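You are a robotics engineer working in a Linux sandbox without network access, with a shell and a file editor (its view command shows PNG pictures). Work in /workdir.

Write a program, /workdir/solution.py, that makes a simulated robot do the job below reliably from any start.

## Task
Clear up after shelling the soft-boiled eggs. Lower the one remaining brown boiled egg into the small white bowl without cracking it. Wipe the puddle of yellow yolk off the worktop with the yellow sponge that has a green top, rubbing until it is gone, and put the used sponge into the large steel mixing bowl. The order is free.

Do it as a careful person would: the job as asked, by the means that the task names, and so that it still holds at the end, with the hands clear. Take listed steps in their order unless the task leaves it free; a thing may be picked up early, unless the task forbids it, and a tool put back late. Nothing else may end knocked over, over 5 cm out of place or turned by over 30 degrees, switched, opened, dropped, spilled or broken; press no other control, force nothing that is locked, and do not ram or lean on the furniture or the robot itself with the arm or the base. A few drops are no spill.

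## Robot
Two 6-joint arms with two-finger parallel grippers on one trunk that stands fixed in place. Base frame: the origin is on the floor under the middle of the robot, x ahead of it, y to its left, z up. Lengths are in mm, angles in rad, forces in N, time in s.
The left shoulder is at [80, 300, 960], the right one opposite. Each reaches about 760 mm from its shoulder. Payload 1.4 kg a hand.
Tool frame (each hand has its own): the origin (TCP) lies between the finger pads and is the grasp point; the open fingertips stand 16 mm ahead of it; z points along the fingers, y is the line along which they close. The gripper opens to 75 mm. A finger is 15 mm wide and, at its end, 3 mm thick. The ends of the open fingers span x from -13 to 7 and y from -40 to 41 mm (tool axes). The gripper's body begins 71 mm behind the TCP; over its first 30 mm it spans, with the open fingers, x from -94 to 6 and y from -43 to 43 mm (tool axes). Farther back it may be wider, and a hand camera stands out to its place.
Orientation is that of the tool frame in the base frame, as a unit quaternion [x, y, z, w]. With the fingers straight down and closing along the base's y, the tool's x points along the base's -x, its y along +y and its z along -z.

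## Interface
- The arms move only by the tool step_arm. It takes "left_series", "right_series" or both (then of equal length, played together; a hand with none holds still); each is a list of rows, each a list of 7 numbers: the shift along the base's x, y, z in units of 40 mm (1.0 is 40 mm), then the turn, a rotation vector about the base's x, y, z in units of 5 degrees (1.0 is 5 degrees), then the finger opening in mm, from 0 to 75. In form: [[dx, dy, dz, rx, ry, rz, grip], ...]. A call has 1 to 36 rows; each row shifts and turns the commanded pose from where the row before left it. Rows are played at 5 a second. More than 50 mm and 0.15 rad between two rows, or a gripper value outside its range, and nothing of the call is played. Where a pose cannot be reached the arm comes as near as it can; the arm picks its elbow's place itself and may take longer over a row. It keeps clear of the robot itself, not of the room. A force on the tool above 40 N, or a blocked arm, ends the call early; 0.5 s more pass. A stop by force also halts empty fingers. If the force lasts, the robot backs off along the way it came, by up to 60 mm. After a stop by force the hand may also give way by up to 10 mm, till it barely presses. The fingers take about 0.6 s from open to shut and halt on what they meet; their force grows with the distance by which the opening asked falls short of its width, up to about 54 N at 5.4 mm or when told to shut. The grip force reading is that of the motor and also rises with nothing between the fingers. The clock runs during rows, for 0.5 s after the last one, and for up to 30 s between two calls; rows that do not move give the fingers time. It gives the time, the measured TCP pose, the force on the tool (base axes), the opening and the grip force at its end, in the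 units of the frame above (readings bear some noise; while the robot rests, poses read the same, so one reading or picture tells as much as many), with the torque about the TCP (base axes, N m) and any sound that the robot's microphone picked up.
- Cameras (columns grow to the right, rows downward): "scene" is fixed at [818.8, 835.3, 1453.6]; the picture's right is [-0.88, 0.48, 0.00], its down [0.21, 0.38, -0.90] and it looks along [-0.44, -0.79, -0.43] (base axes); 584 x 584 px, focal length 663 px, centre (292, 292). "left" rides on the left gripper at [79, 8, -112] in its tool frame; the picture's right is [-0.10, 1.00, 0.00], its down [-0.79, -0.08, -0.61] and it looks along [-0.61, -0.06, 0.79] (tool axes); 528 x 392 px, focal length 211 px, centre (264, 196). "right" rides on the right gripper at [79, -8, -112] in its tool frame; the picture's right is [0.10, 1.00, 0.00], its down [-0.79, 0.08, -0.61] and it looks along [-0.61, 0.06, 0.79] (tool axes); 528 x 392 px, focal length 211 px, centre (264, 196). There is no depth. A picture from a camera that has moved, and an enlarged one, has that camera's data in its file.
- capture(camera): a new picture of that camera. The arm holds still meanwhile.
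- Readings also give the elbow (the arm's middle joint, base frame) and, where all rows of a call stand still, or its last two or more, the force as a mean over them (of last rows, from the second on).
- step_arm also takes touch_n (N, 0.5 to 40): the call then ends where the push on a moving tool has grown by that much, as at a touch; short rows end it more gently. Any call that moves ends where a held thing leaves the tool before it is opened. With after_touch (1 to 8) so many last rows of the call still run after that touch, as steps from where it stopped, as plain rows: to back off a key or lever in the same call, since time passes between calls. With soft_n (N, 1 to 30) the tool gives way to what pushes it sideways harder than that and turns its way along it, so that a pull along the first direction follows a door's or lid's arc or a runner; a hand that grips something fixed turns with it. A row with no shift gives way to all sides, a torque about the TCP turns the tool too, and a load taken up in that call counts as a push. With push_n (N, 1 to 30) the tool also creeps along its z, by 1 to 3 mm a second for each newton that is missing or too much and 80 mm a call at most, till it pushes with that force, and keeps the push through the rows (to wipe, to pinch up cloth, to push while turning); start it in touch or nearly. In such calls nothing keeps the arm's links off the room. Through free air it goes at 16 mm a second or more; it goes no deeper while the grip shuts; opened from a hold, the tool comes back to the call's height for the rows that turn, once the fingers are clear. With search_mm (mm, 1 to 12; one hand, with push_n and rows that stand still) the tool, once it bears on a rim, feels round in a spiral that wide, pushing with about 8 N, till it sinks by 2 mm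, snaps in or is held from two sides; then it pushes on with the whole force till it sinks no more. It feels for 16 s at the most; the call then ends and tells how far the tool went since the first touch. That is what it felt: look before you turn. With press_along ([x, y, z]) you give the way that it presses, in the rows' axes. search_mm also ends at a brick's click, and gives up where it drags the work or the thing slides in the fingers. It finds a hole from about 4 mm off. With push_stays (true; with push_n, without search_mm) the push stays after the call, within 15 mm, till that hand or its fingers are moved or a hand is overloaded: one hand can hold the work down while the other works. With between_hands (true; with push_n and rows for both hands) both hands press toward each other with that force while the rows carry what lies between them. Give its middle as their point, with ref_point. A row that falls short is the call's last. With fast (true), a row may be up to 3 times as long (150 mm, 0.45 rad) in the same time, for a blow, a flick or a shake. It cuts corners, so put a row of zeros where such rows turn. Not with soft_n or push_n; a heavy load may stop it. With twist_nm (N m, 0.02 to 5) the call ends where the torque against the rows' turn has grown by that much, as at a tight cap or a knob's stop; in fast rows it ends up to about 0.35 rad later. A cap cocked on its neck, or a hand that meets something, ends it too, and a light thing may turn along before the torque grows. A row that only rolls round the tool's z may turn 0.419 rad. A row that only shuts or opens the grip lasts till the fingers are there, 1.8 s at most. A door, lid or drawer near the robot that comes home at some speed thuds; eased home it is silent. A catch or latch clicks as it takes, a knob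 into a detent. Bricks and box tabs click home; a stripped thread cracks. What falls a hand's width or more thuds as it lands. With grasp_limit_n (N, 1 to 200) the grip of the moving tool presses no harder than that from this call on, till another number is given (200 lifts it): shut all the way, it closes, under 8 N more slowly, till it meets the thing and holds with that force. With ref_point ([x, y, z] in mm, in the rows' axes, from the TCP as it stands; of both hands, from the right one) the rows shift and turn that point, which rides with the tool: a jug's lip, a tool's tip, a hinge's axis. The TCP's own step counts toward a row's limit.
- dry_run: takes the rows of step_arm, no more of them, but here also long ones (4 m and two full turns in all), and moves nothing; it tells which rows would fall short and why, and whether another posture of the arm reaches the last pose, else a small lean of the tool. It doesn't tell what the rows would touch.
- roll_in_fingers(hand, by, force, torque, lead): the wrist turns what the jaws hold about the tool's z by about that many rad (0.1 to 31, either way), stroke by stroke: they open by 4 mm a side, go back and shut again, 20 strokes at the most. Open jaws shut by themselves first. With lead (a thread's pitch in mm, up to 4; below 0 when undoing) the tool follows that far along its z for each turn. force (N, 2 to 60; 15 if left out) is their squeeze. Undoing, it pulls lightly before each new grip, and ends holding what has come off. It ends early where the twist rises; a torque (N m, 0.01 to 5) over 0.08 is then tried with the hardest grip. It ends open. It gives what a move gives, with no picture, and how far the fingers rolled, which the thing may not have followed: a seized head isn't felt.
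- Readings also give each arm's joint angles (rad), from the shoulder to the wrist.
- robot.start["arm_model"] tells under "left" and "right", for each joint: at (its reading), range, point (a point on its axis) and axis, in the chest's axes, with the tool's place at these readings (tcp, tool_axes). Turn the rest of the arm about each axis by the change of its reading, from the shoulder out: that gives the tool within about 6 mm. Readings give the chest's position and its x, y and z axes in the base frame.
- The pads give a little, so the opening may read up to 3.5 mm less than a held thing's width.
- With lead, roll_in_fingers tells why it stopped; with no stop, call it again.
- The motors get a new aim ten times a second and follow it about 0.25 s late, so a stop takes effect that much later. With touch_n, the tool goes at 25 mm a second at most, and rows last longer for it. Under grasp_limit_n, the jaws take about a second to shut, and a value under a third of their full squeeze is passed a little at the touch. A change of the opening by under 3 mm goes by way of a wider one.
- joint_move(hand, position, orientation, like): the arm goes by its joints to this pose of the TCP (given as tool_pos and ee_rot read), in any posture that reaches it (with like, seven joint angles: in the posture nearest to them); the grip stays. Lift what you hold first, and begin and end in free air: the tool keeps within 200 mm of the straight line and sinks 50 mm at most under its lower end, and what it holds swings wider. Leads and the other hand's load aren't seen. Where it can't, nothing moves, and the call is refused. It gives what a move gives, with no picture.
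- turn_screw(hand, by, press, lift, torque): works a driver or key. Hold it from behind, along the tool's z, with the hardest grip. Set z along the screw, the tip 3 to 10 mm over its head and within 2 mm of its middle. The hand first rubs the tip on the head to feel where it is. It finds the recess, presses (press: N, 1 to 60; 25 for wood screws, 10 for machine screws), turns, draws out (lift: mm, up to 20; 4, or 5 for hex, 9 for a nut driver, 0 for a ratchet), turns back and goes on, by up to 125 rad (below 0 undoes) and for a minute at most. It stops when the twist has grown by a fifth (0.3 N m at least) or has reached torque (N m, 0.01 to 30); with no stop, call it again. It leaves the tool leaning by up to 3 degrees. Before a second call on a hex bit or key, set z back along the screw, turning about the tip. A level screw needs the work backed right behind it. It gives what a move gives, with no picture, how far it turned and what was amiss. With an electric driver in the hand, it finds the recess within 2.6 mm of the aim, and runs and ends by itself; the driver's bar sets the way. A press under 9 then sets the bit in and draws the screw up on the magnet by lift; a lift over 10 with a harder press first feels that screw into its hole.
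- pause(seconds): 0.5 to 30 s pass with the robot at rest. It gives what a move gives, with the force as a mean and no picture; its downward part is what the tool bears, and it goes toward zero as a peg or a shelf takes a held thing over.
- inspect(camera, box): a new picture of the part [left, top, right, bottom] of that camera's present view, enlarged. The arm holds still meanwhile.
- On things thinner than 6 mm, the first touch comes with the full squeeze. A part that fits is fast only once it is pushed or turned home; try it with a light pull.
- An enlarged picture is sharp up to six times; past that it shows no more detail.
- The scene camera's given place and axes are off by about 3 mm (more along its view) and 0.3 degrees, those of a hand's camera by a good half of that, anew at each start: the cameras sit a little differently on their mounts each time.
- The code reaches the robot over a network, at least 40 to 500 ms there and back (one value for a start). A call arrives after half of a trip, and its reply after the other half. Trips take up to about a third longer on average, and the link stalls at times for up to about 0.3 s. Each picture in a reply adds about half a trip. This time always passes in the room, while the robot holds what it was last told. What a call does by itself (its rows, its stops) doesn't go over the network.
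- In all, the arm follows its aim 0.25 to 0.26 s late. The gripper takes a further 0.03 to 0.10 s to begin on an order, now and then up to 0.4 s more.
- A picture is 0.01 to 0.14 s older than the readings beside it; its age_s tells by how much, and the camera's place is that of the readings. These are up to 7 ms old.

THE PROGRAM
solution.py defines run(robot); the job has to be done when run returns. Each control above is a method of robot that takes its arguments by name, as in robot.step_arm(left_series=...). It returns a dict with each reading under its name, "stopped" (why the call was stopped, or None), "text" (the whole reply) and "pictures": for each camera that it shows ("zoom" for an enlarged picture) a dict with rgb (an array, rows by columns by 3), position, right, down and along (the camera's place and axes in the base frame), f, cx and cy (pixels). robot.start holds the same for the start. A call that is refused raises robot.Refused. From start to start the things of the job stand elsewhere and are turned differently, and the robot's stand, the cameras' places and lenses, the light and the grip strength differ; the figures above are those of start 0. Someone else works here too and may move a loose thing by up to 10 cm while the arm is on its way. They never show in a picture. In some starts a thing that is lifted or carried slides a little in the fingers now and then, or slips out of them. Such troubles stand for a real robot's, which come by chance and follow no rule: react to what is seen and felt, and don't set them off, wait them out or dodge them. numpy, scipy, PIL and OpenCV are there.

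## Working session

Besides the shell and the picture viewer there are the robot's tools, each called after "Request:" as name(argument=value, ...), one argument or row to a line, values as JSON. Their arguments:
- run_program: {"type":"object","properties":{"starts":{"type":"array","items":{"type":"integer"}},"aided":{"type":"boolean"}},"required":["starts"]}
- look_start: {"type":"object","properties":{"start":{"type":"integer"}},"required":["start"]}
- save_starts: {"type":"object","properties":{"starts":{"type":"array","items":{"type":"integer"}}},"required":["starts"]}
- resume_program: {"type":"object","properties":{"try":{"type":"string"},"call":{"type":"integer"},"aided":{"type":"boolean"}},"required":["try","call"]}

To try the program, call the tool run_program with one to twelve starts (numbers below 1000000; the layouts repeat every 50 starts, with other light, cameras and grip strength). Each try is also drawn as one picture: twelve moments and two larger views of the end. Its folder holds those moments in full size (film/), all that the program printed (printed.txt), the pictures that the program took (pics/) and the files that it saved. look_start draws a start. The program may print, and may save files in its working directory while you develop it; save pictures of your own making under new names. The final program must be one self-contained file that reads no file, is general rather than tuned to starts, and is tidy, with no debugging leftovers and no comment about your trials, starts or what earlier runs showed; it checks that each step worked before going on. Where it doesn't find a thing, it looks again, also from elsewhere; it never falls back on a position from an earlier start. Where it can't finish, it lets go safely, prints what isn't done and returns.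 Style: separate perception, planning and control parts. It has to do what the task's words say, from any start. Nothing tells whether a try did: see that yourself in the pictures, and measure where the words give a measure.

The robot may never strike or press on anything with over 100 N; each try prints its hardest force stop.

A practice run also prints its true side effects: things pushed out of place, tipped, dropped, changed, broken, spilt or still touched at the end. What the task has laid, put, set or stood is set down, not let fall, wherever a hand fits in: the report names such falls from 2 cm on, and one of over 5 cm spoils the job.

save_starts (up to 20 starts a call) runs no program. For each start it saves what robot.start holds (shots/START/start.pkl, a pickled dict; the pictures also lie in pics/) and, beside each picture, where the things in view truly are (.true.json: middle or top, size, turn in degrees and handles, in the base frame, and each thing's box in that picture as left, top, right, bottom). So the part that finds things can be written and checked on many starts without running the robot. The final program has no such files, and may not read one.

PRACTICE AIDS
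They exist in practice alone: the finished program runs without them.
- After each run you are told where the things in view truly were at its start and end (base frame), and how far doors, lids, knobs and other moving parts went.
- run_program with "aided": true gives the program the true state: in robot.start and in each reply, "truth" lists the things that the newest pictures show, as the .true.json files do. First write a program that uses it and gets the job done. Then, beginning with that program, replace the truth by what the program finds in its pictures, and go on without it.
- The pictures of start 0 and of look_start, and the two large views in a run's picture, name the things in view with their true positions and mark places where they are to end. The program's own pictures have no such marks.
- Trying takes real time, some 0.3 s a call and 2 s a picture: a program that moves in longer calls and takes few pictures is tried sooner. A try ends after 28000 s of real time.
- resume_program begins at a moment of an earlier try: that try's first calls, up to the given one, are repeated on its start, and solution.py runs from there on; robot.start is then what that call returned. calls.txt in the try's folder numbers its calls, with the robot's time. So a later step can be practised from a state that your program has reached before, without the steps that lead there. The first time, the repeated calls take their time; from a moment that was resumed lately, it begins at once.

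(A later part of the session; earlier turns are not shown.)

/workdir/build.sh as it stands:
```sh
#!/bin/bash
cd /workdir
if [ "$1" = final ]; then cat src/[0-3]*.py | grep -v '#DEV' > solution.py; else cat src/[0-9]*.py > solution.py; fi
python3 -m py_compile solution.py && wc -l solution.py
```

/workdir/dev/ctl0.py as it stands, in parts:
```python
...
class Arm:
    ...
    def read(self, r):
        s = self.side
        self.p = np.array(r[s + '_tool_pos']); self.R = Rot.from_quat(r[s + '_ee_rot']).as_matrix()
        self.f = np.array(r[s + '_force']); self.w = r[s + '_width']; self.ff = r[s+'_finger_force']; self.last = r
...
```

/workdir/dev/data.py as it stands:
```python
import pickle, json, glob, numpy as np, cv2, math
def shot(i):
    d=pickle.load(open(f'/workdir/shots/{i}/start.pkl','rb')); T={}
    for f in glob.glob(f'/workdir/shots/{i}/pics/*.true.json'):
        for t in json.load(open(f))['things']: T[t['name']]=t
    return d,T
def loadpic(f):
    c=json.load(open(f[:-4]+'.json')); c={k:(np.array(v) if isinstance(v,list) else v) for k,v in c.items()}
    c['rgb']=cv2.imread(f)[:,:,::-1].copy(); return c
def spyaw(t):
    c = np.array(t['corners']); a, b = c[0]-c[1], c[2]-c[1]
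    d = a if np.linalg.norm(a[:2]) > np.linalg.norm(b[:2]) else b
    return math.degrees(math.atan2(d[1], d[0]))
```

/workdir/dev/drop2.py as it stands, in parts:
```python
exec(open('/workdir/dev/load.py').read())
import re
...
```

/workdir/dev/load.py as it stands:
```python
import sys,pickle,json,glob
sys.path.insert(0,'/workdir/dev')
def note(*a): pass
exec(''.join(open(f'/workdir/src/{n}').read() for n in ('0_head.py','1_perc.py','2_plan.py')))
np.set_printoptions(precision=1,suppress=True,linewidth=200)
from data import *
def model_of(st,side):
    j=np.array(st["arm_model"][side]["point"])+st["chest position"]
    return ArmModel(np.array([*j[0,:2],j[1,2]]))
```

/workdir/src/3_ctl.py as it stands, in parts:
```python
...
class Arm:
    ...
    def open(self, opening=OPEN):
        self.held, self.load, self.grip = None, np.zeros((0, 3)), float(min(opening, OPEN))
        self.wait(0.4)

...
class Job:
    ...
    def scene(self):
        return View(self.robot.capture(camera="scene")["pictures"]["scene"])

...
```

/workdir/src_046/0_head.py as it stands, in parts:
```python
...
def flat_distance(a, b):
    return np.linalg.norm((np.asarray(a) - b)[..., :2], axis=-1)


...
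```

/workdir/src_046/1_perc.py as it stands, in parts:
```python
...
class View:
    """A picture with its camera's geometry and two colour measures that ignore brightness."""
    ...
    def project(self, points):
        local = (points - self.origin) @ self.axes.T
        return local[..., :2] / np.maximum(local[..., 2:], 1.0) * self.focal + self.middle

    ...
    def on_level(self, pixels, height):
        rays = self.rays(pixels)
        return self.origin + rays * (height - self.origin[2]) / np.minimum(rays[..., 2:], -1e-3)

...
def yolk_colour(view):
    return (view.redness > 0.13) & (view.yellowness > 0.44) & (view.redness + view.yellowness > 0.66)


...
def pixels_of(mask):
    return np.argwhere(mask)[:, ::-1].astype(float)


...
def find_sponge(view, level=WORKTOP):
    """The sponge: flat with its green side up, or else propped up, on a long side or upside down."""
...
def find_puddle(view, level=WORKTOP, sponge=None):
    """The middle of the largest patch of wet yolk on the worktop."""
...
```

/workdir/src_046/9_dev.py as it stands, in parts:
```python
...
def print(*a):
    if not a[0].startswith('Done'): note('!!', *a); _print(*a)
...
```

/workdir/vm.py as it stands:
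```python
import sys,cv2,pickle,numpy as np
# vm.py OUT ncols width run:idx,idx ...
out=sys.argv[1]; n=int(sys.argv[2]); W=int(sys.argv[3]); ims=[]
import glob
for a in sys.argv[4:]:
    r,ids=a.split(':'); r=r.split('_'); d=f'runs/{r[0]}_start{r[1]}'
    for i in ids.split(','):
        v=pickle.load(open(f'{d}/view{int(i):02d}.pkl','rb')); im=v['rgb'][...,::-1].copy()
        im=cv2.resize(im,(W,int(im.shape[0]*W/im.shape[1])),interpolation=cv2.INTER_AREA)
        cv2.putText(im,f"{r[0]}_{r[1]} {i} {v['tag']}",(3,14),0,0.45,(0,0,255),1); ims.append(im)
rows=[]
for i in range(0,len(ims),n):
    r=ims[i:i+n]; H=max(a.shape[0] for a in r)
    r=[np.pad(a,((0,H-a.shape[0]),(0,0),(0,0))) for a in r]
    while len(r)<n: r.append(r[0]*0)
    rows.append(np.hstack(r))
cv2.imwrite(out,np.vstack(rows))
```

```bash
cd /workdir && sed -n 128,150p runs/047_start660/log.txt | cut -c1-200; grep "out of reach" runs/047_start622/log.txt | head -1 | cut -c100-500; grep -E "look_at_yolk|^smears|^mismatch|^yolk|watch_yolk" runs/047_start622/log.txt | cut -c1-70 | sed 's/offsets.*//' | tr '\n' ';';  grep -E "^mismatch|^yolk" runs/047_start660/log.txt
```

```text
clearance 37.25 0.00
129 r wait<open<grasp 2 [643.9 -47.2 972.4] h38 t47 lag [0 1 1] F0 w74.9 0.0 | [659 -82 916] y25 932.0 tool [ 48 -36  31] 
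131 r grasp<pick_up 8 [649.5 -44.2 959.7] h38 t48 lag [ -7  -1 -13] F9 w74.9 0.1 | [661 -82 918] y25 939.0 tool [ 41 -36  18] 
132 r shift<close 3 [648.5 -44.8 966.7] h38 t47 lag [ -2   0 -13] F10 w74.9 0.1 | [663 -81 916] y27 932.0 tool [ 45 -37  27] 
138 r wait<close<grasp 2 [649.4 -40.9 964.8] h38 t48 lag [ -3  -4 -11] F6 w1.2 8.6 | [657 -72 916] y31 932.0 tool [ 45 -29  23] 
139 r wait<close<grasp 2 [649.3 -40.9 964.8] h38 t48 lag [ -3  -4 -11] F5 w1.2 9.0 | [657 -72 916] y31 932.0 tool [ 45 -29  23] 
clearance 28.69 1.20
140 r wait<open<grasp 2 [648.6 -38.8 965.5] h39 t48 lag [ -2  -6 -12] F4 w74.9 0.0 | [675 -95 916] y25 932.0 tool [ 47 -60  22] 
143 r grasp<pick_up 9 [646.3 -41.5 960.1] h38 t48 lag [ -4  -3 -13] F13 w74.9 0.1 | [675 -97 917] y26 937.0 tool [ 40 -61  20] 
144 r shift<close 3 [646.  -41.6 965.6] h38 t47 lag [ -1  -1 -11] F16 w74.9 0.1 | [675 -97 916] y24 933.0 tool [ 45 -61  25] 
150 r wait<close<grasp 2 [645.8 -41.6 962.6] h38 t47 lag [-1 -1 -8] F3 w0.4 0.2 | [ 674 -102  916] y28 932.0 tool [ 45 -65  21] 
151 r wait<close<grasp 2 [645.8 -41.6 962.5] h38 t47 lag [-1 -1 -8] F2 w0.4 0.1 | [ 674 -102  916] y28 932.0 tool [ 44 -65  21] 
clearance 26.25 0.40
152 r wait<open<grasp 2 [641.2 -40.4 956.5] h38 t46 lag [ 3 -3 -2] F8 w74.5 0.2 | [ 680 -112  917] y35 935.0 tool [ 38 -81  17] 
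155 r grasp<pick_up 9 [640.4 -40.6 947.4] h38 t46 lag [ 2 -4  0] F6 w74.5 0.1 | [ 679 -112  917] y36 935.0 tool [ 31 -80  11] 
156 r shift<close 3 [639.5 -39.2 947.6] h38 t46 lag [ 2 -3  0] F2 w74.5 0.0 | [ 679 -112  917] y37 936.0 tool [ 32 -82  11] 
161 r wait<close<grasp 2 [640.6 -41.3 947.3] h38 t46 lag [ 1 -1  0] F2 w0.0 1.7 | [ 674 -111  916] y35 932.0 tool [ 34 -76  10] 
162 r wait<close<grasp 2 [640.6 -41.3 947.3] h38 t46 lag [ 1 -1  0] F2 w0.0 1.4 | [ 674 -111  916] y35 932.0 tool [ 34 -76  10] 
clearance 10.90 0.00
!! Setback: the fingers did not close on the sponge
164 r wait<open<recover 2 [640.6 -41.2 947.4] h38 t46 lag [ 1 -1  0] F1 w74.9 0.2 | [ 679 -119  917] y41 934.0 tool [ 34 -85   9] 
166 r recover<succeeds 11 [ 625.8  -46.  1030.5] h38 t46 lag [ 1 -1 -4] F13 w74.9 0.2 | [ 674 -114  916] y38 932.0 tool [ 85 -83  77] 
renewed aim [ 6.5  1.8 31.3]
986.0 tool [13  7  7] {'right hand out of reach, approached as far as the arm can': 'row 18 (row 18: the arm would meet the other arm; short by 4.0 mm and 0.0 rad)'}
yolk None [551.7  11.2 900. ];213 l travel<watch_yolk 16 [ 351.   128.7 1118.1] h-30 t40 lag [ 2 -1 ;mismatch [557.9  17.3 900. ] [6.3 6.1 0. ];310 l travel<watch_yolk 16 [ 350.6  129.7 1116.4] h-30 t39 lag [ 3 -2 ;  view 50 look_at_yolk ;  view 51 look_at_yolk ;  view 52 look_at_yolk ;  view 53 look_at_yolk ;smears 6376 seen 1.00;412 l travel<watch_yolk 16 [ 350.1  129.4 1117.2] h-30 t39 lag [ 3 -2 ;  view 58 look_at_yolk ;  view 59 look_at_yolk ;  view 60 look_at_yolk ;  view 61 look_at_yolk ;smears 2407 seen 1.00;  view 62 look_at_yolk ;  view 63 look_at_yolk ;smears 546 seen 1.00;559 l travel<watch_yolk 16 [ 351.5  128.2 1117.4] h-30 t39 lag [ 2 -1 ;  view 64 look_at_yolk ;  view 65 look_at_yolk ;  view 66 look_at_yolk ;  view 67 look_at_yolk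 ;smears 103 seen 0.99;615 l travel<watch_yolk 16 [ 350.2  129.5 1117.3] h-30 t40 lag [ 3 -2 ;  view 68 look_at_yolk ;  view 69 look_at_yolk ;  view 70 look_at_yolk ;  view 71 look_at_yolk ;smears 44 seen 1.00;  view 72 look_at_yolk ;  view 73 look_at_yolk ;smears 0 seen 0.99;yolk None [560.5  54.3 900. ]
mismatch [538.3  39.4 900. ] [-22.2 -14.9   0. ]
```

```bash
cd /workdir && sed -n 104,127p runs/047_start660/log.txt | grep -v likeness | cut -c1-170; grep "look_at_yolk" runs/047_start660/log.txt | awk '{print $2}' | tr '\n' ' '; python3 vm.py m.png 4 400 047_622:53,61,63,67,71,73 047_660:56,72
```

```text
sponge grasp cost 0.21
110 r travel<hover 5 [ 610.7  -75.4 1028.4] h37 t46 lag [ 2 -1 -2] F12 w74.9 0.0 | [643 -60 916] y38 932.0 tool [ 56  -7 104] 
steel bowl 0.46 0.00
  view 13 hover offsets [-0.5  5.5 -0.1 -1.4]
  see sponge stage 0 [645.8 -50.2 935.8] 37 err [ 2.8  9.8 19.8] 0
113 r reach<hover 6 [627.8 -67.5 999.1] h37 t47 lag [  0   1 -12] F2 w74.9 0.1 | [643 -60 916] y38 932.0 tool [49 -3 69] 
  view 14 hover offsets [-0.5  5.5 -0.1 -1.4]
  see sponge stage 1 [644.3 -49.  936.6] 38 err [ 1.3 11.  20.6] 0
115 r reach<hover 3 [626.2 -65.6 977. ] h37 t46 lag [-1  3  1] F13 w74.9 0.1 | [643 -60 916] y38 932.0 tool [32 -6 55] 
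  view 15 hover offsets [-0.5  5.5 -0.1 -1.4]
  see sponge stage 1 [644.5 -46.2 937.1] 38 err [ 1.5 13.8 21.1] 0
116 r reach<hover 4 [624.8 -61.3 992.8] h37 t46 lag [-1  2 -2] F7 w74.9 0.1 | [643 -60 916] y38 932.0 tool [ 45 -10  64] 
  view 16 hover offsets [-0.5  5.5 -0.1 -1.4]
  see sponge stage 1 [643.5 -46.5 936.9] 38 err [ 0.5 13.5 20.9] 0
TEST offset 10
118 r reach<grasp 7 [638.4 -49.4 964.4] h38 t46 lag [ 1  3 -5] F8 w74.9 0.0 | [643 -60 916] y38 932.0 tool [ 37 -11  31] 
119 r shift<settle 1 [640.5 -48.9 960.9] h38 t46 lag [ 1  3 -4] F9 w74.9 0.0 | [643 -60 916] y38 932.0 tool [ 36 -10  28] 
120 r shift<close 3 [641.  -48.8 962.3] h38 t46 lag [ 0  1 -3] F2 w74.9 0.0 | [643 -60 916] y38 932.0 tool [ 37 -10  28] 
126 r wait<close<grasp 2 [643.9 -46.6 973.6] h38 t48 lag [ -3  -1 -15] F8 w0.0 45.9 | [659 -82 916] y25 932.0 tool [ 49 -37  32] {'stopped in row 2 (right hand)': 'the he
127 r wait<close<grasp 2 [644.1 -46.8 973.4] h38 t48 lag [0 0 0] F4 w0.0 45.9 | [659 -82 916] y25 932.0 tool [ 49 -37  31] 
39 40 41 42 47 48 49 50 51 52 53 54 55 56 57 58 59 60 61 62 63 64 65 66 67 68 69 70 71 72 
```

View /workdir/m.png

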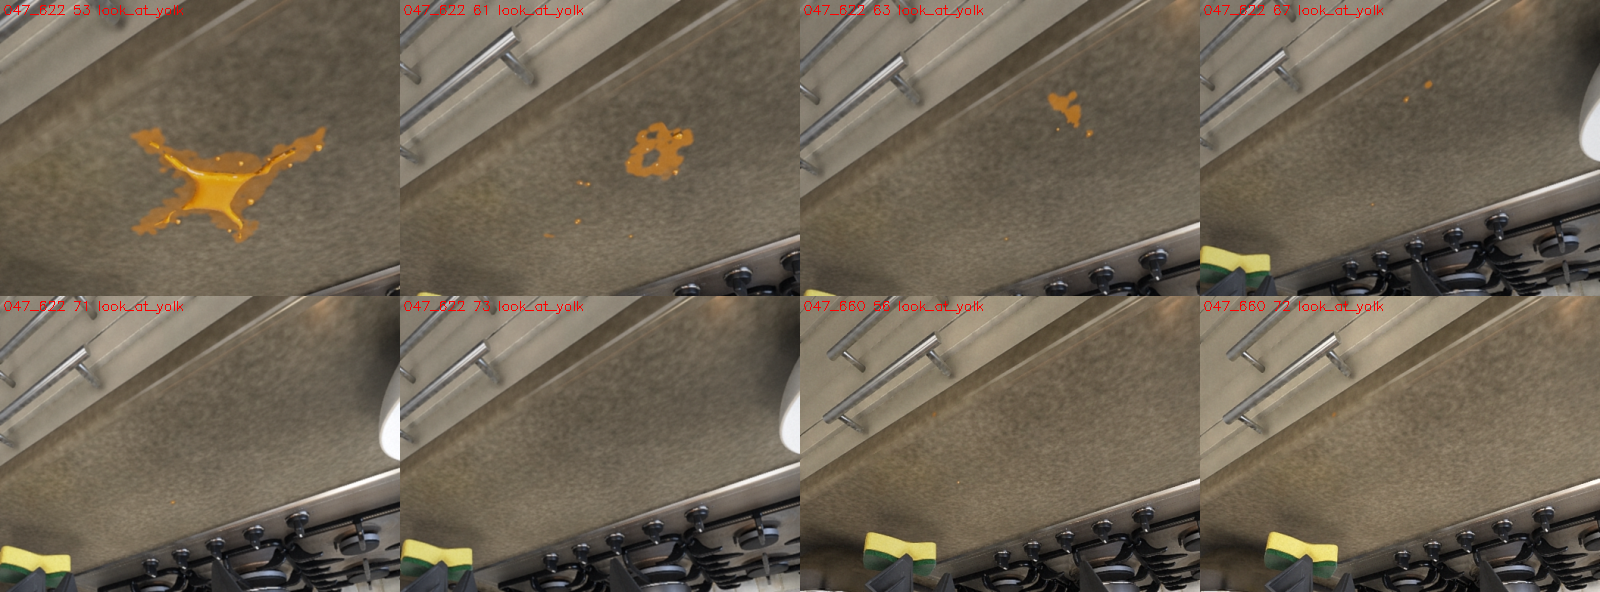

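```bash
cd /workdir && grep -B2 -A2 joint_move runs/047_start660/calls.txt | head -12; python3 - <<'EOF'
import glob
import numpy as np
R=[]
for f in sorted(glob.glob('/workdir/runs/0[234]*/calls.txt')):
    L=[l.split() for l in open(f) if l[0].isdigit()]
    for a,b,c in zip(L,L[1:],L[2:]):
        if b[3]=='joint_move': R.append((float(b[1])-float(a[1]),float(c[1])-float(b[1]),f.split('/')[3],b[0]))
R.sort(reverse=True); print(len(R),R[:8],np.median([r[0] for r in R]))
EOF
grep -h "renewed aim" runs/0[234]*/log.txt | tr -d '[]' | awk '{n=sqrt($3*$3+$4*$4+$5*$5); if(n>17) print}' | head -20; ls runs/047_start660/pics | sed -n 40,75p | grep png | tr '\n' ' '
```

```text
86 163.6 s step_arm
87 166.4 s step_arm
88 167.6 s joint_move
89 167.6 s capture
90 170.8 s step_arm
--
122 234.9 s step_arm
123 237.3 s step_arm
124 238.3 s joint_move
125 238.4 s capture
126 241.8 s step_arm
--
546 [(1.3000000000000114, 4.8999999999999915, '035_start171', '51'), (1.3000000000000114, 3.3000000000000114, '047_start620', '132'), (1.299999999999983, 4.200000000000017, '047_start108', '80'), (1.299999999999983, 0.4000000000000057, '035_start171', '92'), (1.2999999999999545, 0.5, '047_start620', '239'), (1.2999999999999545, 0.4000000000000341, '029_start74', '142'), (1.2000000000000455, 4.7999999999999545, '047_start620', '112'), (1.2000000000000455, 0.6000000000000227, '047_start620', '224')] 0.8999999999999773
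renewed aim  -1.7  -0.3 -18.9
renewed aim  6.5  1.8 31.3
072_right.png 074_scene.png 075_right.png 077_right.png 079_right.png 081_right.png 110_scene.png 112_right.png 114_scene.png 115_right.png 117_right.png 151_scene.png 153_right.png 155_scene.png 156_right.png 158_right.png 191_scene.png 193_right.png 
```

```bash
cd /workdir && cat > solution.py <<'EOF'
def run(robot):
    print(robot.start["text"])
    robot.capture(camera="scene")
EOF
```

```text
(no output)
```

Request:
resume_program(
  try="047_start660",
  call=88,
)

```text
start 660: the program ran to its end; ended at 168 s after 1 calls; force stops 1, the hardest at 40 N; side effects: none; picture: runs/048_start660/film.png
truly, at the start (base frame, mm): boiled egg middle [560.0, 187.0, 920.0], turned -70.0 degrees; cereal bowl middle [530.0, 389.0, 934.0], turned 84.0 degrees; sponge middle [635.0, -62.0, 916.0]; steel mixing bowl middle [597.0, -368.0, 950.0], turned -84.0 degrees; back right burner knob middle [769.0, -117.0, 916.0], turned to 0.0 degrees (shut 0.0, open 150.0); front right burner knob middle [769.0, -51.0, 916.0], turned to 0.0 degrees (shut 0.0, open 150.0)
truly, at the end (base frame, mm): cereal bowl middle [530.0, 389.0, 934.0], turned 84.0 degrees; sponge middle [674.0, -114.0, 916.0]; steel mixing bowl middle [597.0, -368.0, 950.0], turned -84.0 degrees; front right burner knob middle [769.0, -51.0, 916.0], turned to 0.0 degrees (shut 0.0, open 150.0); back right burner knob middle [769.0, -117.0, 916.0], turned to 0.0 degrees (shut 0.0, open 150.0); middle burner knob middle [769.0, 15.0, 916.0], turned to 0.0 degrees (shut 0.0, open 150.0); front left burner knob middle [769.0, 81.0, 916.0], turned to 0.0 degrees (shut 0.0, open 150.0); back left burner knob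 middle [769.0, 147.0, 916.0], turned to 0.0 degrees (shut 0.0, open 150.0); top wide unit pan drawer middle [786.0, -85.0, 775.0], slid to 0.0 (shut 0.0, open 660.0); medium burner cap middle [900.0, -191.0, 935.0], turned -90.0 degrees; medium burner crown middle [900.0, -190.0, 926.0], turned -90.0 degrees; small saucepan middle [939.0, 6.0, 996.0], turned -175.0 degrees; wok burner cap middle [1004.0, 14.0, 932.0], turned -90.0 degrees; wok burner crown middle [1003.0, 15.0, 924.0], turned -90.0 degrees; small burner cap middle [898.0, 218.0, 935.0], turned -90.0 degrees; centre pan support middle [1007.0, 15.0, 927.0], turned -90.0 degrees
truly, parts that move: back right burner knob turns from 0 (shut) to 150 (open) degrees: 0 at the start, 0 to 0 on the way, 0 at the end; front right burner knob turns from 0 (shut) to 150 (open) degrees: 0 at the start, 0 to 0 on the way, 0 at the end; back left burner knob turns from 0 (shut) to 150 (open) degrees: 0 at the start, 0 to 0 on the way, 0 at the end; front left burner knob turns from 0 (shut) to 150 (open) degrees: 0 at the start, 0 to 0 on the way, 0 at the end; middle burner knob turns from 0 (shut) to 150 (open) degrees: 0 at the start, 0 to 0 on the way, 0 at the end; top narrow unit drawer slides from 0 (shut) to 660 (open) mm: 0 at the start, 0 to 0 on the way, 0 at the end; top wide unit pan drawer slides from 0 (shut) to 660 (open) mm: 0 at the start, 0 to 0 on the way, 0 at the end; second narrow unit drawer slides from 0 (shut) to 660 (open) mm: 0 at the start, 0 to 0 on the way, 0 at the end
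clock: 167.6
left_tool_pos: [277.7, 357.3, 1064.1]
left_ee_rot: [-0.14, 0.985, 0.003, 0.103]
left_force: [0.0, -0.7, 0.4]
left_ft_torque: [0.01, -0.04, 0.01]
left_width: 54.6
left_finger_force: 0.0
left_joint angles: [-0.276, -0.143, 0.0, 1.602, 1.477, 1.548, 0.007]
left_elbow: [43.0, 294.9, 1221.2]
right_tool_pos: [620.4, -48.3, 995.7]
right_ee_rot: [-0.293, 0.872, 0.133, 0.37]
right_force: [9.6, 3.6, 1.4]
right_ft_torque: [-0.06, 0.15, 0.02]
right_width: 74.9
right_finger_force: 0.1
right_joint angles: [0.379, 0.976, 0.0, 0.487, 0.892, 1.36, -0.183]
right_elbow: [282.0, -212.0, 1108.0]
chest position: [0.1, 0.0, 960.1]
chest axes: [[1.0, 0.0, 0.0], [0.0, 1.0, 0.0], [0.0, 0.0, 1.0]]
stops so far: 1, the hardest at 40 N
stopped (right hand): the force on the tool passed its limit at 40 N (the readings are from after the stop); the commanded pose is now the measured one
```

Request:
resume_program(
  try="047_start660",
  call=87,
)

```text
start 660: the program ran to its end; ended at 167 s after 1 calls; force stops 0; side effects: none; picture: runs/049_start660/film.png
truly, at the start (base frame, mm): boiled egg middle [560.0, 187.0, 920.0], turned -70.0 degrees; cereal bowl middle [530.0, 389.0, 934.0], turned 84.0 degrees; sponge middle [635.0, -62.0, 916.0]; steel mixing bowl middle [597.0, -368.0, 950.0], turned -84.0 degrees; back right burner knob middle [769.0, -117.0, 916.0], turned to 0.0 degrees (shut 0.0, open 150.0); front right burner knob middle [769.0, -51.0, 916.0], turned to 0.0 degrees (shut 0.0, open 150.0)
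truly, at the end (base frame, mm): cereal bowl middle [530.0, 389.0, 934.0], turned 84.0 degrees; sponge middle [674.0, -114.0, 916.0]; steel mixing bowl middle [597.0, -368.0, 950.0], turned -84.0 degrees; front right burner knob middle [769.0, -51.0, 916.0], turned to 0.0 degrees (shut 0.0, open 150.0); back right burner knob middle [769.0, -117.0, 916.0], turned to 0.0 degrees (shut 0.0, open 150.0); middle burner knob middle [769.0, 15.0, 916.0], turned to 0.0 degrees (shut 0.0, open 150.0); front left burner knob middle [769.0, 81.0, 916.0], turned to 0.0 degrees (shut 0.0, open 150.0); back left burner knob middle [769.0, 147.0, 916.0], turned to 0.0 degrees (shut 0.0, open 150.0); top wide unit pan drawer middle [786.0, -85.0, 775.0], slid to 0.0 (shut 0.0, open 660.0); medium burner cap middle [900.0, -191.0, 935.0], turned -90.0 degrees; medium burner crown middle [900.0, -190.0, 926.0], turned -90.0 degrees; small saucepan middle [939.0, 6.0, 996.0], turned -175.0 degrees; wok burner cap middle [1004.0, 14.0, 932.0], turned -90.0 degrees; small burner cap middle [898.0, 218.0, 935.0], turned -90.0 degrees; wok burner crown middle [1003.0, 15.0, 924.0], turned -90.0 degrees; centre pan support middle [1007.0, 15.0, 927.0], turned -90.0 degrees
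truly, parts that move: back right burner knob turns from 0 (shut) to 150 (open) degrees: 0 at the start, 0 to 0 on the way, 0 at the end; front right burner knob turns from 0 (shut) to 150 (open) degrees: 0 at the start, 0 to 0 on the way, 0 at the end; back left burner knob turns from 0 (shut) to 150 (open) degrees: 0 at the start, 0 to 0 on the way, 0 at the end; front left burner knob turns from 0 (shut) to 150 (open) degrees: 0 at the start, 0 to 0 on the way, 0 at the end; middle burner knob turns from 0 (shut) to 150 (open) degrees: 0 at the start, 0 to 0 on the way, 0 at the end; top narrow unit drawer slides from 0 (shut) to 660 (open) mm: 0 at the start, 0 to 0 on the way, 0 at the end; top wide unit pan drawer slides from 0 (shut) to 660 (open) mm: 0 at the start, 0 to 0 on the way, 0 at the end; second narrow unit drawer slides from 0 (shut) to 660 (open) mm: 0 at the start, 0 to 0 on the way, 0 at the end
clock: 166.4
left_tool_pos: [277.7, 357.3, 1064.1]
left_ee_rot: [-0.14, 0.985, 0.003, 0.103]
left_force: [0.0, -0.7, 0.4]
left_ft_torque: [0.01, -0.03, 0.01]
left_width: 54.6
left_finger_force: 0.0
left_joint angles: [-0.276, -0.143, 0.0, 1.602, 1.477, 1.548, 0.007]
left_elbow: [43.0, 294.9, 1221.2]
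right_tool_pos: [625.6, -46.1, 1030.6]
right_ee_rot: [-0.292, 0.853, 0.135, 0.41]
right_force: [-10.3, -4.2, -4.3]
right_ft_torque: [0.03, -0.06, 0.04]
right_width: 74.9
right_finger_force: 0.1
right_joint angles: [0.379, 0.934, 0.0, 0.473, 0.859, 1.361, -0.183]
right_elbow: [276.0, -214.0, 1117.0]
right joints allow a turn about the tool's z of: [2.269, -1.92]
chest position: [0.1, 0.0, 960.1]
chest axes: [[1.0, 0.0, 0.0], [0.0, 1.0, 0.0], [0.0, 0.0, 1.0]]
```

```bash
cd /workdir && ./build.sh final
```

```text
1811 solution.py
```

```bash
cd /workdir && grep -E "^  view (3[5-9]|4[0-9])" runs/047_start622/log.txt | cut -c1-28 | tr '\n' ';'; awk '$1>215 && $1<310 && $2=="r"' runs/047_start622/log.txt | cut -c1-150 | grep -v "wait<close" | head -40; python3 vm.py m.png 4 400 047_622:39,40,41,42,44,45,46,49
```

```text
  view 35 egg_off_grip offse;  view 36 egg_off_grip offse;  view 37 sight_bowl offsets;  view 38 go_over_bowl offse;  view 39 sight_bowl offsets;  view 40 look_round offsets;  view 41 match_hands offset;  view 42 sight_sponge offse;  view 43 hover offsets [-0.;  view 44 hover offsets [-0.;  view 45 hover offsets [-0.;  view 46 sight_sponge offse;  view 47 hover offsets [-0.;  view 48 hover offsets [-0.;  view 49 hover offsets [-0.;223 r travel<sight_sponge 23 [ 459.1  -94.9 1029.4] h27 t24 lag [-1  2 -1] F8 w75.0 0.1 | [517 -87 916] y-10 932.0 tool [ -4 -19 126] 
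226 r travel<hover 11 [ 482.5  -83.8 1003.1] h-8 t43 lag [-1  0  3] F1 w75.0 0.1 | [517 -87 916] y-10 932.0 tool [35  2 87] 
229 r reach<hover 5 [497.3 -84.8 978.6] h-9 t44 lag [ 0 -3 -7] F2 w75.0 0.1 | [517 -87 916] y-10 932.0 tool [30  0 59] 
231 r reach<hover 3 [500.1 -90.3 967.3] h-9 t45 lag [ 0 -3 -6] F6 w75.0 0.0 | [517 -87 916] y-10 932.0 tool [25  6 48] 
233 r reach<grasp 7 [521.  -93.5 939.3] h-9 t45 lag [ 0 -2 -8] F4 w75.0 0.0 | [517 -87 916] y-10 932.0 tool [20  6 13] 
234 r shift<close 3 [521.6 -93.6 938.1] h-9 t45 lag [-1 -1 -2] F6 w75.0 0.0 | [517 -87 916] y-10 932.0 tool [20  6 12] 
243 r wait<open<grasp 2 [525.2 -89.9 942.5] h-9 t45 lag [-4 -5 -7] F3 w75.0 0.1 | [ 510 -138  916] y-17 932.0 tool [ 23 -50  13] 
245 r grasp<pick_up 8 [526.2 -90.  934.1] h-9 t46 lag [ -6  -5 -13] F5 w75.0 0.0 | [ 508 -140  917] y-17 937.0 tool [ 18 -53   4] 
246 r shift<close 3 [526.2 -90.6 938.3] h-9 t46 lag [ -3  -2 -10] F5 w75.0 0.1 | [ 508 -140  917] y-17 935.0 tool [ 22 -52   7] 
254 r wait<open<grasp 2 [525.3 -90.9 934.5] h-9 t45 lag [-2 -1 -6] F2 w74.8 0.1 | [ 505 -161  916] y-16 932.0 tool [ 19 -73   6] 
257 r grasp<pick_up 9 [523.  -92.6 925.7] h-9 t45 lag [-3 -3 -4] F3 w74.7 0.1 | [ 502 -164  916] y-11 932.0 tool [ 13 -74   0] 
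258 r shift<close 3 [523.  -92.5 925.7] h-9 t44 lag [-1 -1 -2] F5 w74.7 0.0 | [ 502 -164  916] y-11 932.0 tool [ 13 -74   0] 
266 r wait<open<recover 2 [521.2 -93.2 925. ] h-9 t44 lag [ 1 -1 -1] F2 w74.9 0.0 | [ 502 -168  916] y-10 932.0 tool [ 11 -77   2] 
269 r recover<succeeds 10 [ 520.9  -93.  1036.5] h-9 t44 lag [ 0  0 -2] F10 w74.9 0.0 | [ 502 -168  916] y-9 932.0 tool [ 89 -78  81] 
274 r travel<sight_sponge 9 [ 442.  -163.9 1024.4] h19 t20 lag [-2 -1  4] F11 w74.9 0.0 | [ 502 -168  916] y-9 932.0 tool [-15 -23 121] 
277 r travel<hover 11 [ 465.9 -167.2 1002.2] h-8 t43 lag [0 1 3] F5 w74.9 0.0 | [ 502 -168  916] y-9 932.0 tool [33  5 87] 
280 r reach<hover 5 [ 481.2 -165.9  975.6] h-8 t45 lag [ 1 -2 -6] F1 w74.9 0.1 | [ 502 -168  916] y-9 932.0 tool [27  1 57] 
282 r reach<hover 3 [ 484.5 -171.   964.5] h-9 t45 lag [ 0 -2 -6] F2 w74.9 0.1 | [ 502 -168  916] y-9 932.0 tool [22  6 46] 
284 r reach<grasp 7 [ 504.5 -174.2  935.6] h-9 t45 lag [ 1 -1 -6] F2 w74.9 0.1 | [ 502 -168  916] y-9 932.0 tool [16  6 12] 
285 r shift<close 3 [ 504.5 -174.3  935.7] h-9 t45 lag [ 0  0 -3] F1 w74.9 0.1 | [ 502 -168  916] y-9 932.0 tool [16  6 12] 
292 r wait<open<grasp 2 [ 506.6 -173.4  938.6] h-9 t45 lag [-2 -1 -6] F1 w75.0 0.1 | [ 504 -170  916] y-9 932.0 tool [18  3 14] 
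294 r grasp<pick_up 8 [ 505.9 -174.2  928. ] h-9 t44 lag [ 0  0 -7] F2 w75.0 0.1 | [ 504 -170  916] y-9 932.0 tool [10  4  7] 
295 r shift<close 3 [ 505.8 -174.4  928.1] h-9 t44 lag [ 0  0 -3] F3 w75.0 0.0 | [ 504 -170  916] y-9 932.0 tool [10  4  7] 
302 r shift<pick_up 8 [ 461.  -174.   950.2] h-8 t44 lag [-3  0  2] F5 w34.6 5.1 | [ 460 -172  934] y-8 953.0 tool [12  2 11] 
305 r travel<stand_by 11 [ 549.1 -127.9  981. ] h32 t45 lag [ 2 -1 -2] F6 w34.6 5.3 | [ 546 -124  968] y32 988.0 tool [10  5  9] 
```

View /workdir/m.png

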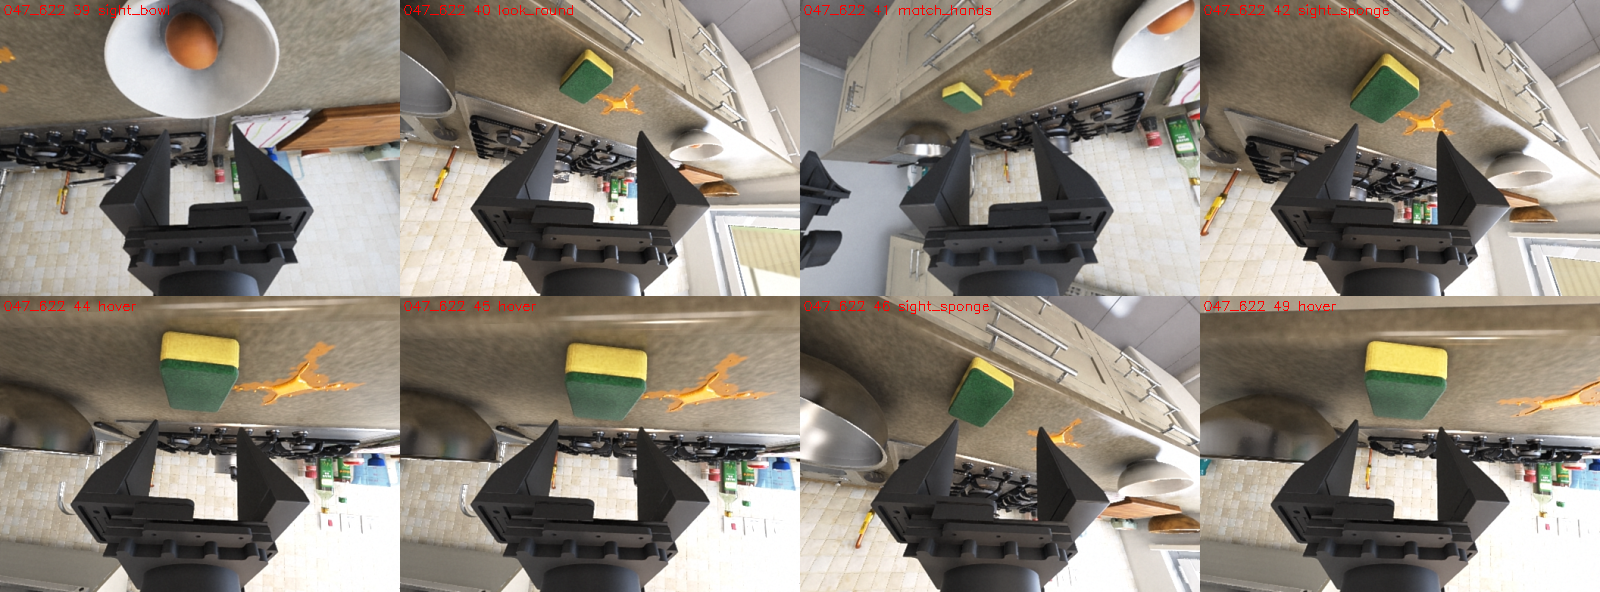

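```bash
cd /workdir && cat > /tmp/y.py <<'EOF'
exec(open('/workdir/dev/load.py').read())
rows=[]
for d,p in (('047_start622',(558,17,900)),('047_start660',(558,17,900)),('047_start620',(558,-83,900))):
    ims=[]
    for f in sorted(glob.glob(f'/workdir/runs/{d}/pics/*scene.png'))[:10]:
        V=View(loadpic(f)); u,v=V.project(np.array(p,float)).astype(int)
        im=cv2.resize(V.rgb[v-55:v+55,u-70:u+70],(300,236),interpolation=cv2.INTER_CUBIC); cv2.putText(im,d[-3:]+' '+f[-13:-10],(3,14),0,.5,(255,0,0),1); ims.append(im)
    ims+=[ims[0]*0]*(10-len(ims)); rows+=[np.hstack(ims[:5]),np.hstack(ims[5:])]
cv2.imwrite('/workdir/m.png',np.vstack(rows[:4])[:,:,::-1])
EOF
python3 /tmp/y.py
```

```text
(no output)
```

View /workdir/m.png

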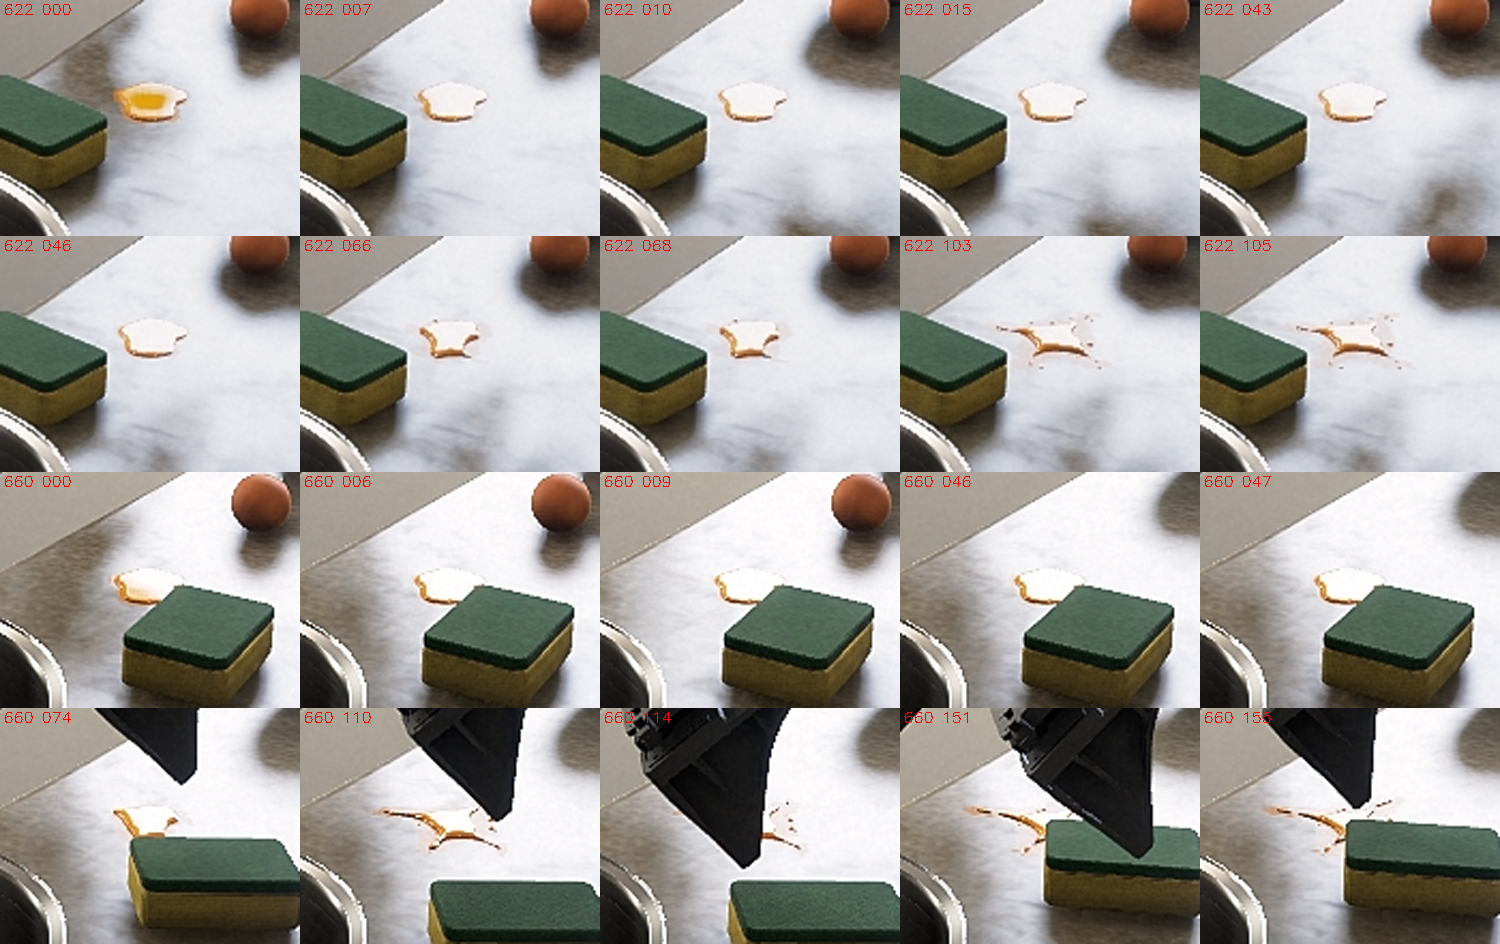

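```bash
cd /workdir && cat > /tmp/y2.py <<'EOF'
exec(open('/workdir/dev/load.py').read())
import os,re
R=[]
for f in sorted(glob.glob('/workdir/runs/0[34]*/log.txt')):
    t=0; first=None
    for l in open(f):
        if re.match(r'\d+ [lr] ',l): t=int(l.split()[0])
        if l.startswith('  view') and 'look_round' in l and first is None:
            p=os.path.dirname(f)+f'/view{int(l.split()[1]):02d}.pkl'
            v=pickle.load(open(p,'rb'))
            if v['side']!='right': continue
            V=View(v); c=find_puddle(V,sponge=find_sponge(V))
            if c is None: continue
            pts=V.on_level(pixels_of(yolk_colour(V)),902); pts=pts[flat_distance(pts,c)<70]
            first=(t,np.percentile(flat_distance(pts,c),97))
        if l.startswith('smears') and first: R.append((*first,t,int(l.split()[1]),f.split('/')[3])); break
R.sort()
for r in R[:4]+R[-14:]: print('t_look %d r %.0f  t_wipe %d area %d %s'%r)
print(np.corrcoef([r[2]-r[0] for r in R],[r[3] for r in R])[0,1],np.corrcoef([r[0] for r in R],[r[3] for r in R])[0,1])
EOF
python3 /tmp/y2.py
```

```text
t_look 15 r 27  t_wipe 92 area 3197 033_start37
t_look 16 r 29  t_wipe 181 area 2816 033_start28
t_look 17 r 27  t_wipe 111 area 4093 032_start36
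t_look 18 r 28  t_wipe 99 area 3193 032_start32
t_look 78 r 28  t_wipe 125 area 3557 046_start58
t_look 79 r 28  t_wipe 116 area 4189 034_start58
t_look 81 r 27  t_wipe 112 area 3101 035_start169
t_look 81 r 28  t_wipe 171 area 5981 039_start402
t_look 81 r 29  t_wipe 178 area 5649 046_start652
t_look 82 r 26  t_wipe 156 area 4651 034_start56
t_look 84 r 32  t_wipe 120 area 2579 036_start234
t_look 85 r 28  t_wipe 150 area 4554 039_start431
t_look 86 r 29  t_wipe 178 area 6681 047_start108
t_look 88 r 25  t_wipe 273 area 10173 047_start620
t_look 102 r 26  t_wipe 189 area 6218 034_start24
t_look 167 r 29  t_wipe 232 area 2848 046_start610
t_look 204 r 17  t_wipe 310 area 6376 047_start622
t_look 680 r 29  t_wipe 724 area 2938 039_start427
0.7335992627825123 0.000393788054726912
```

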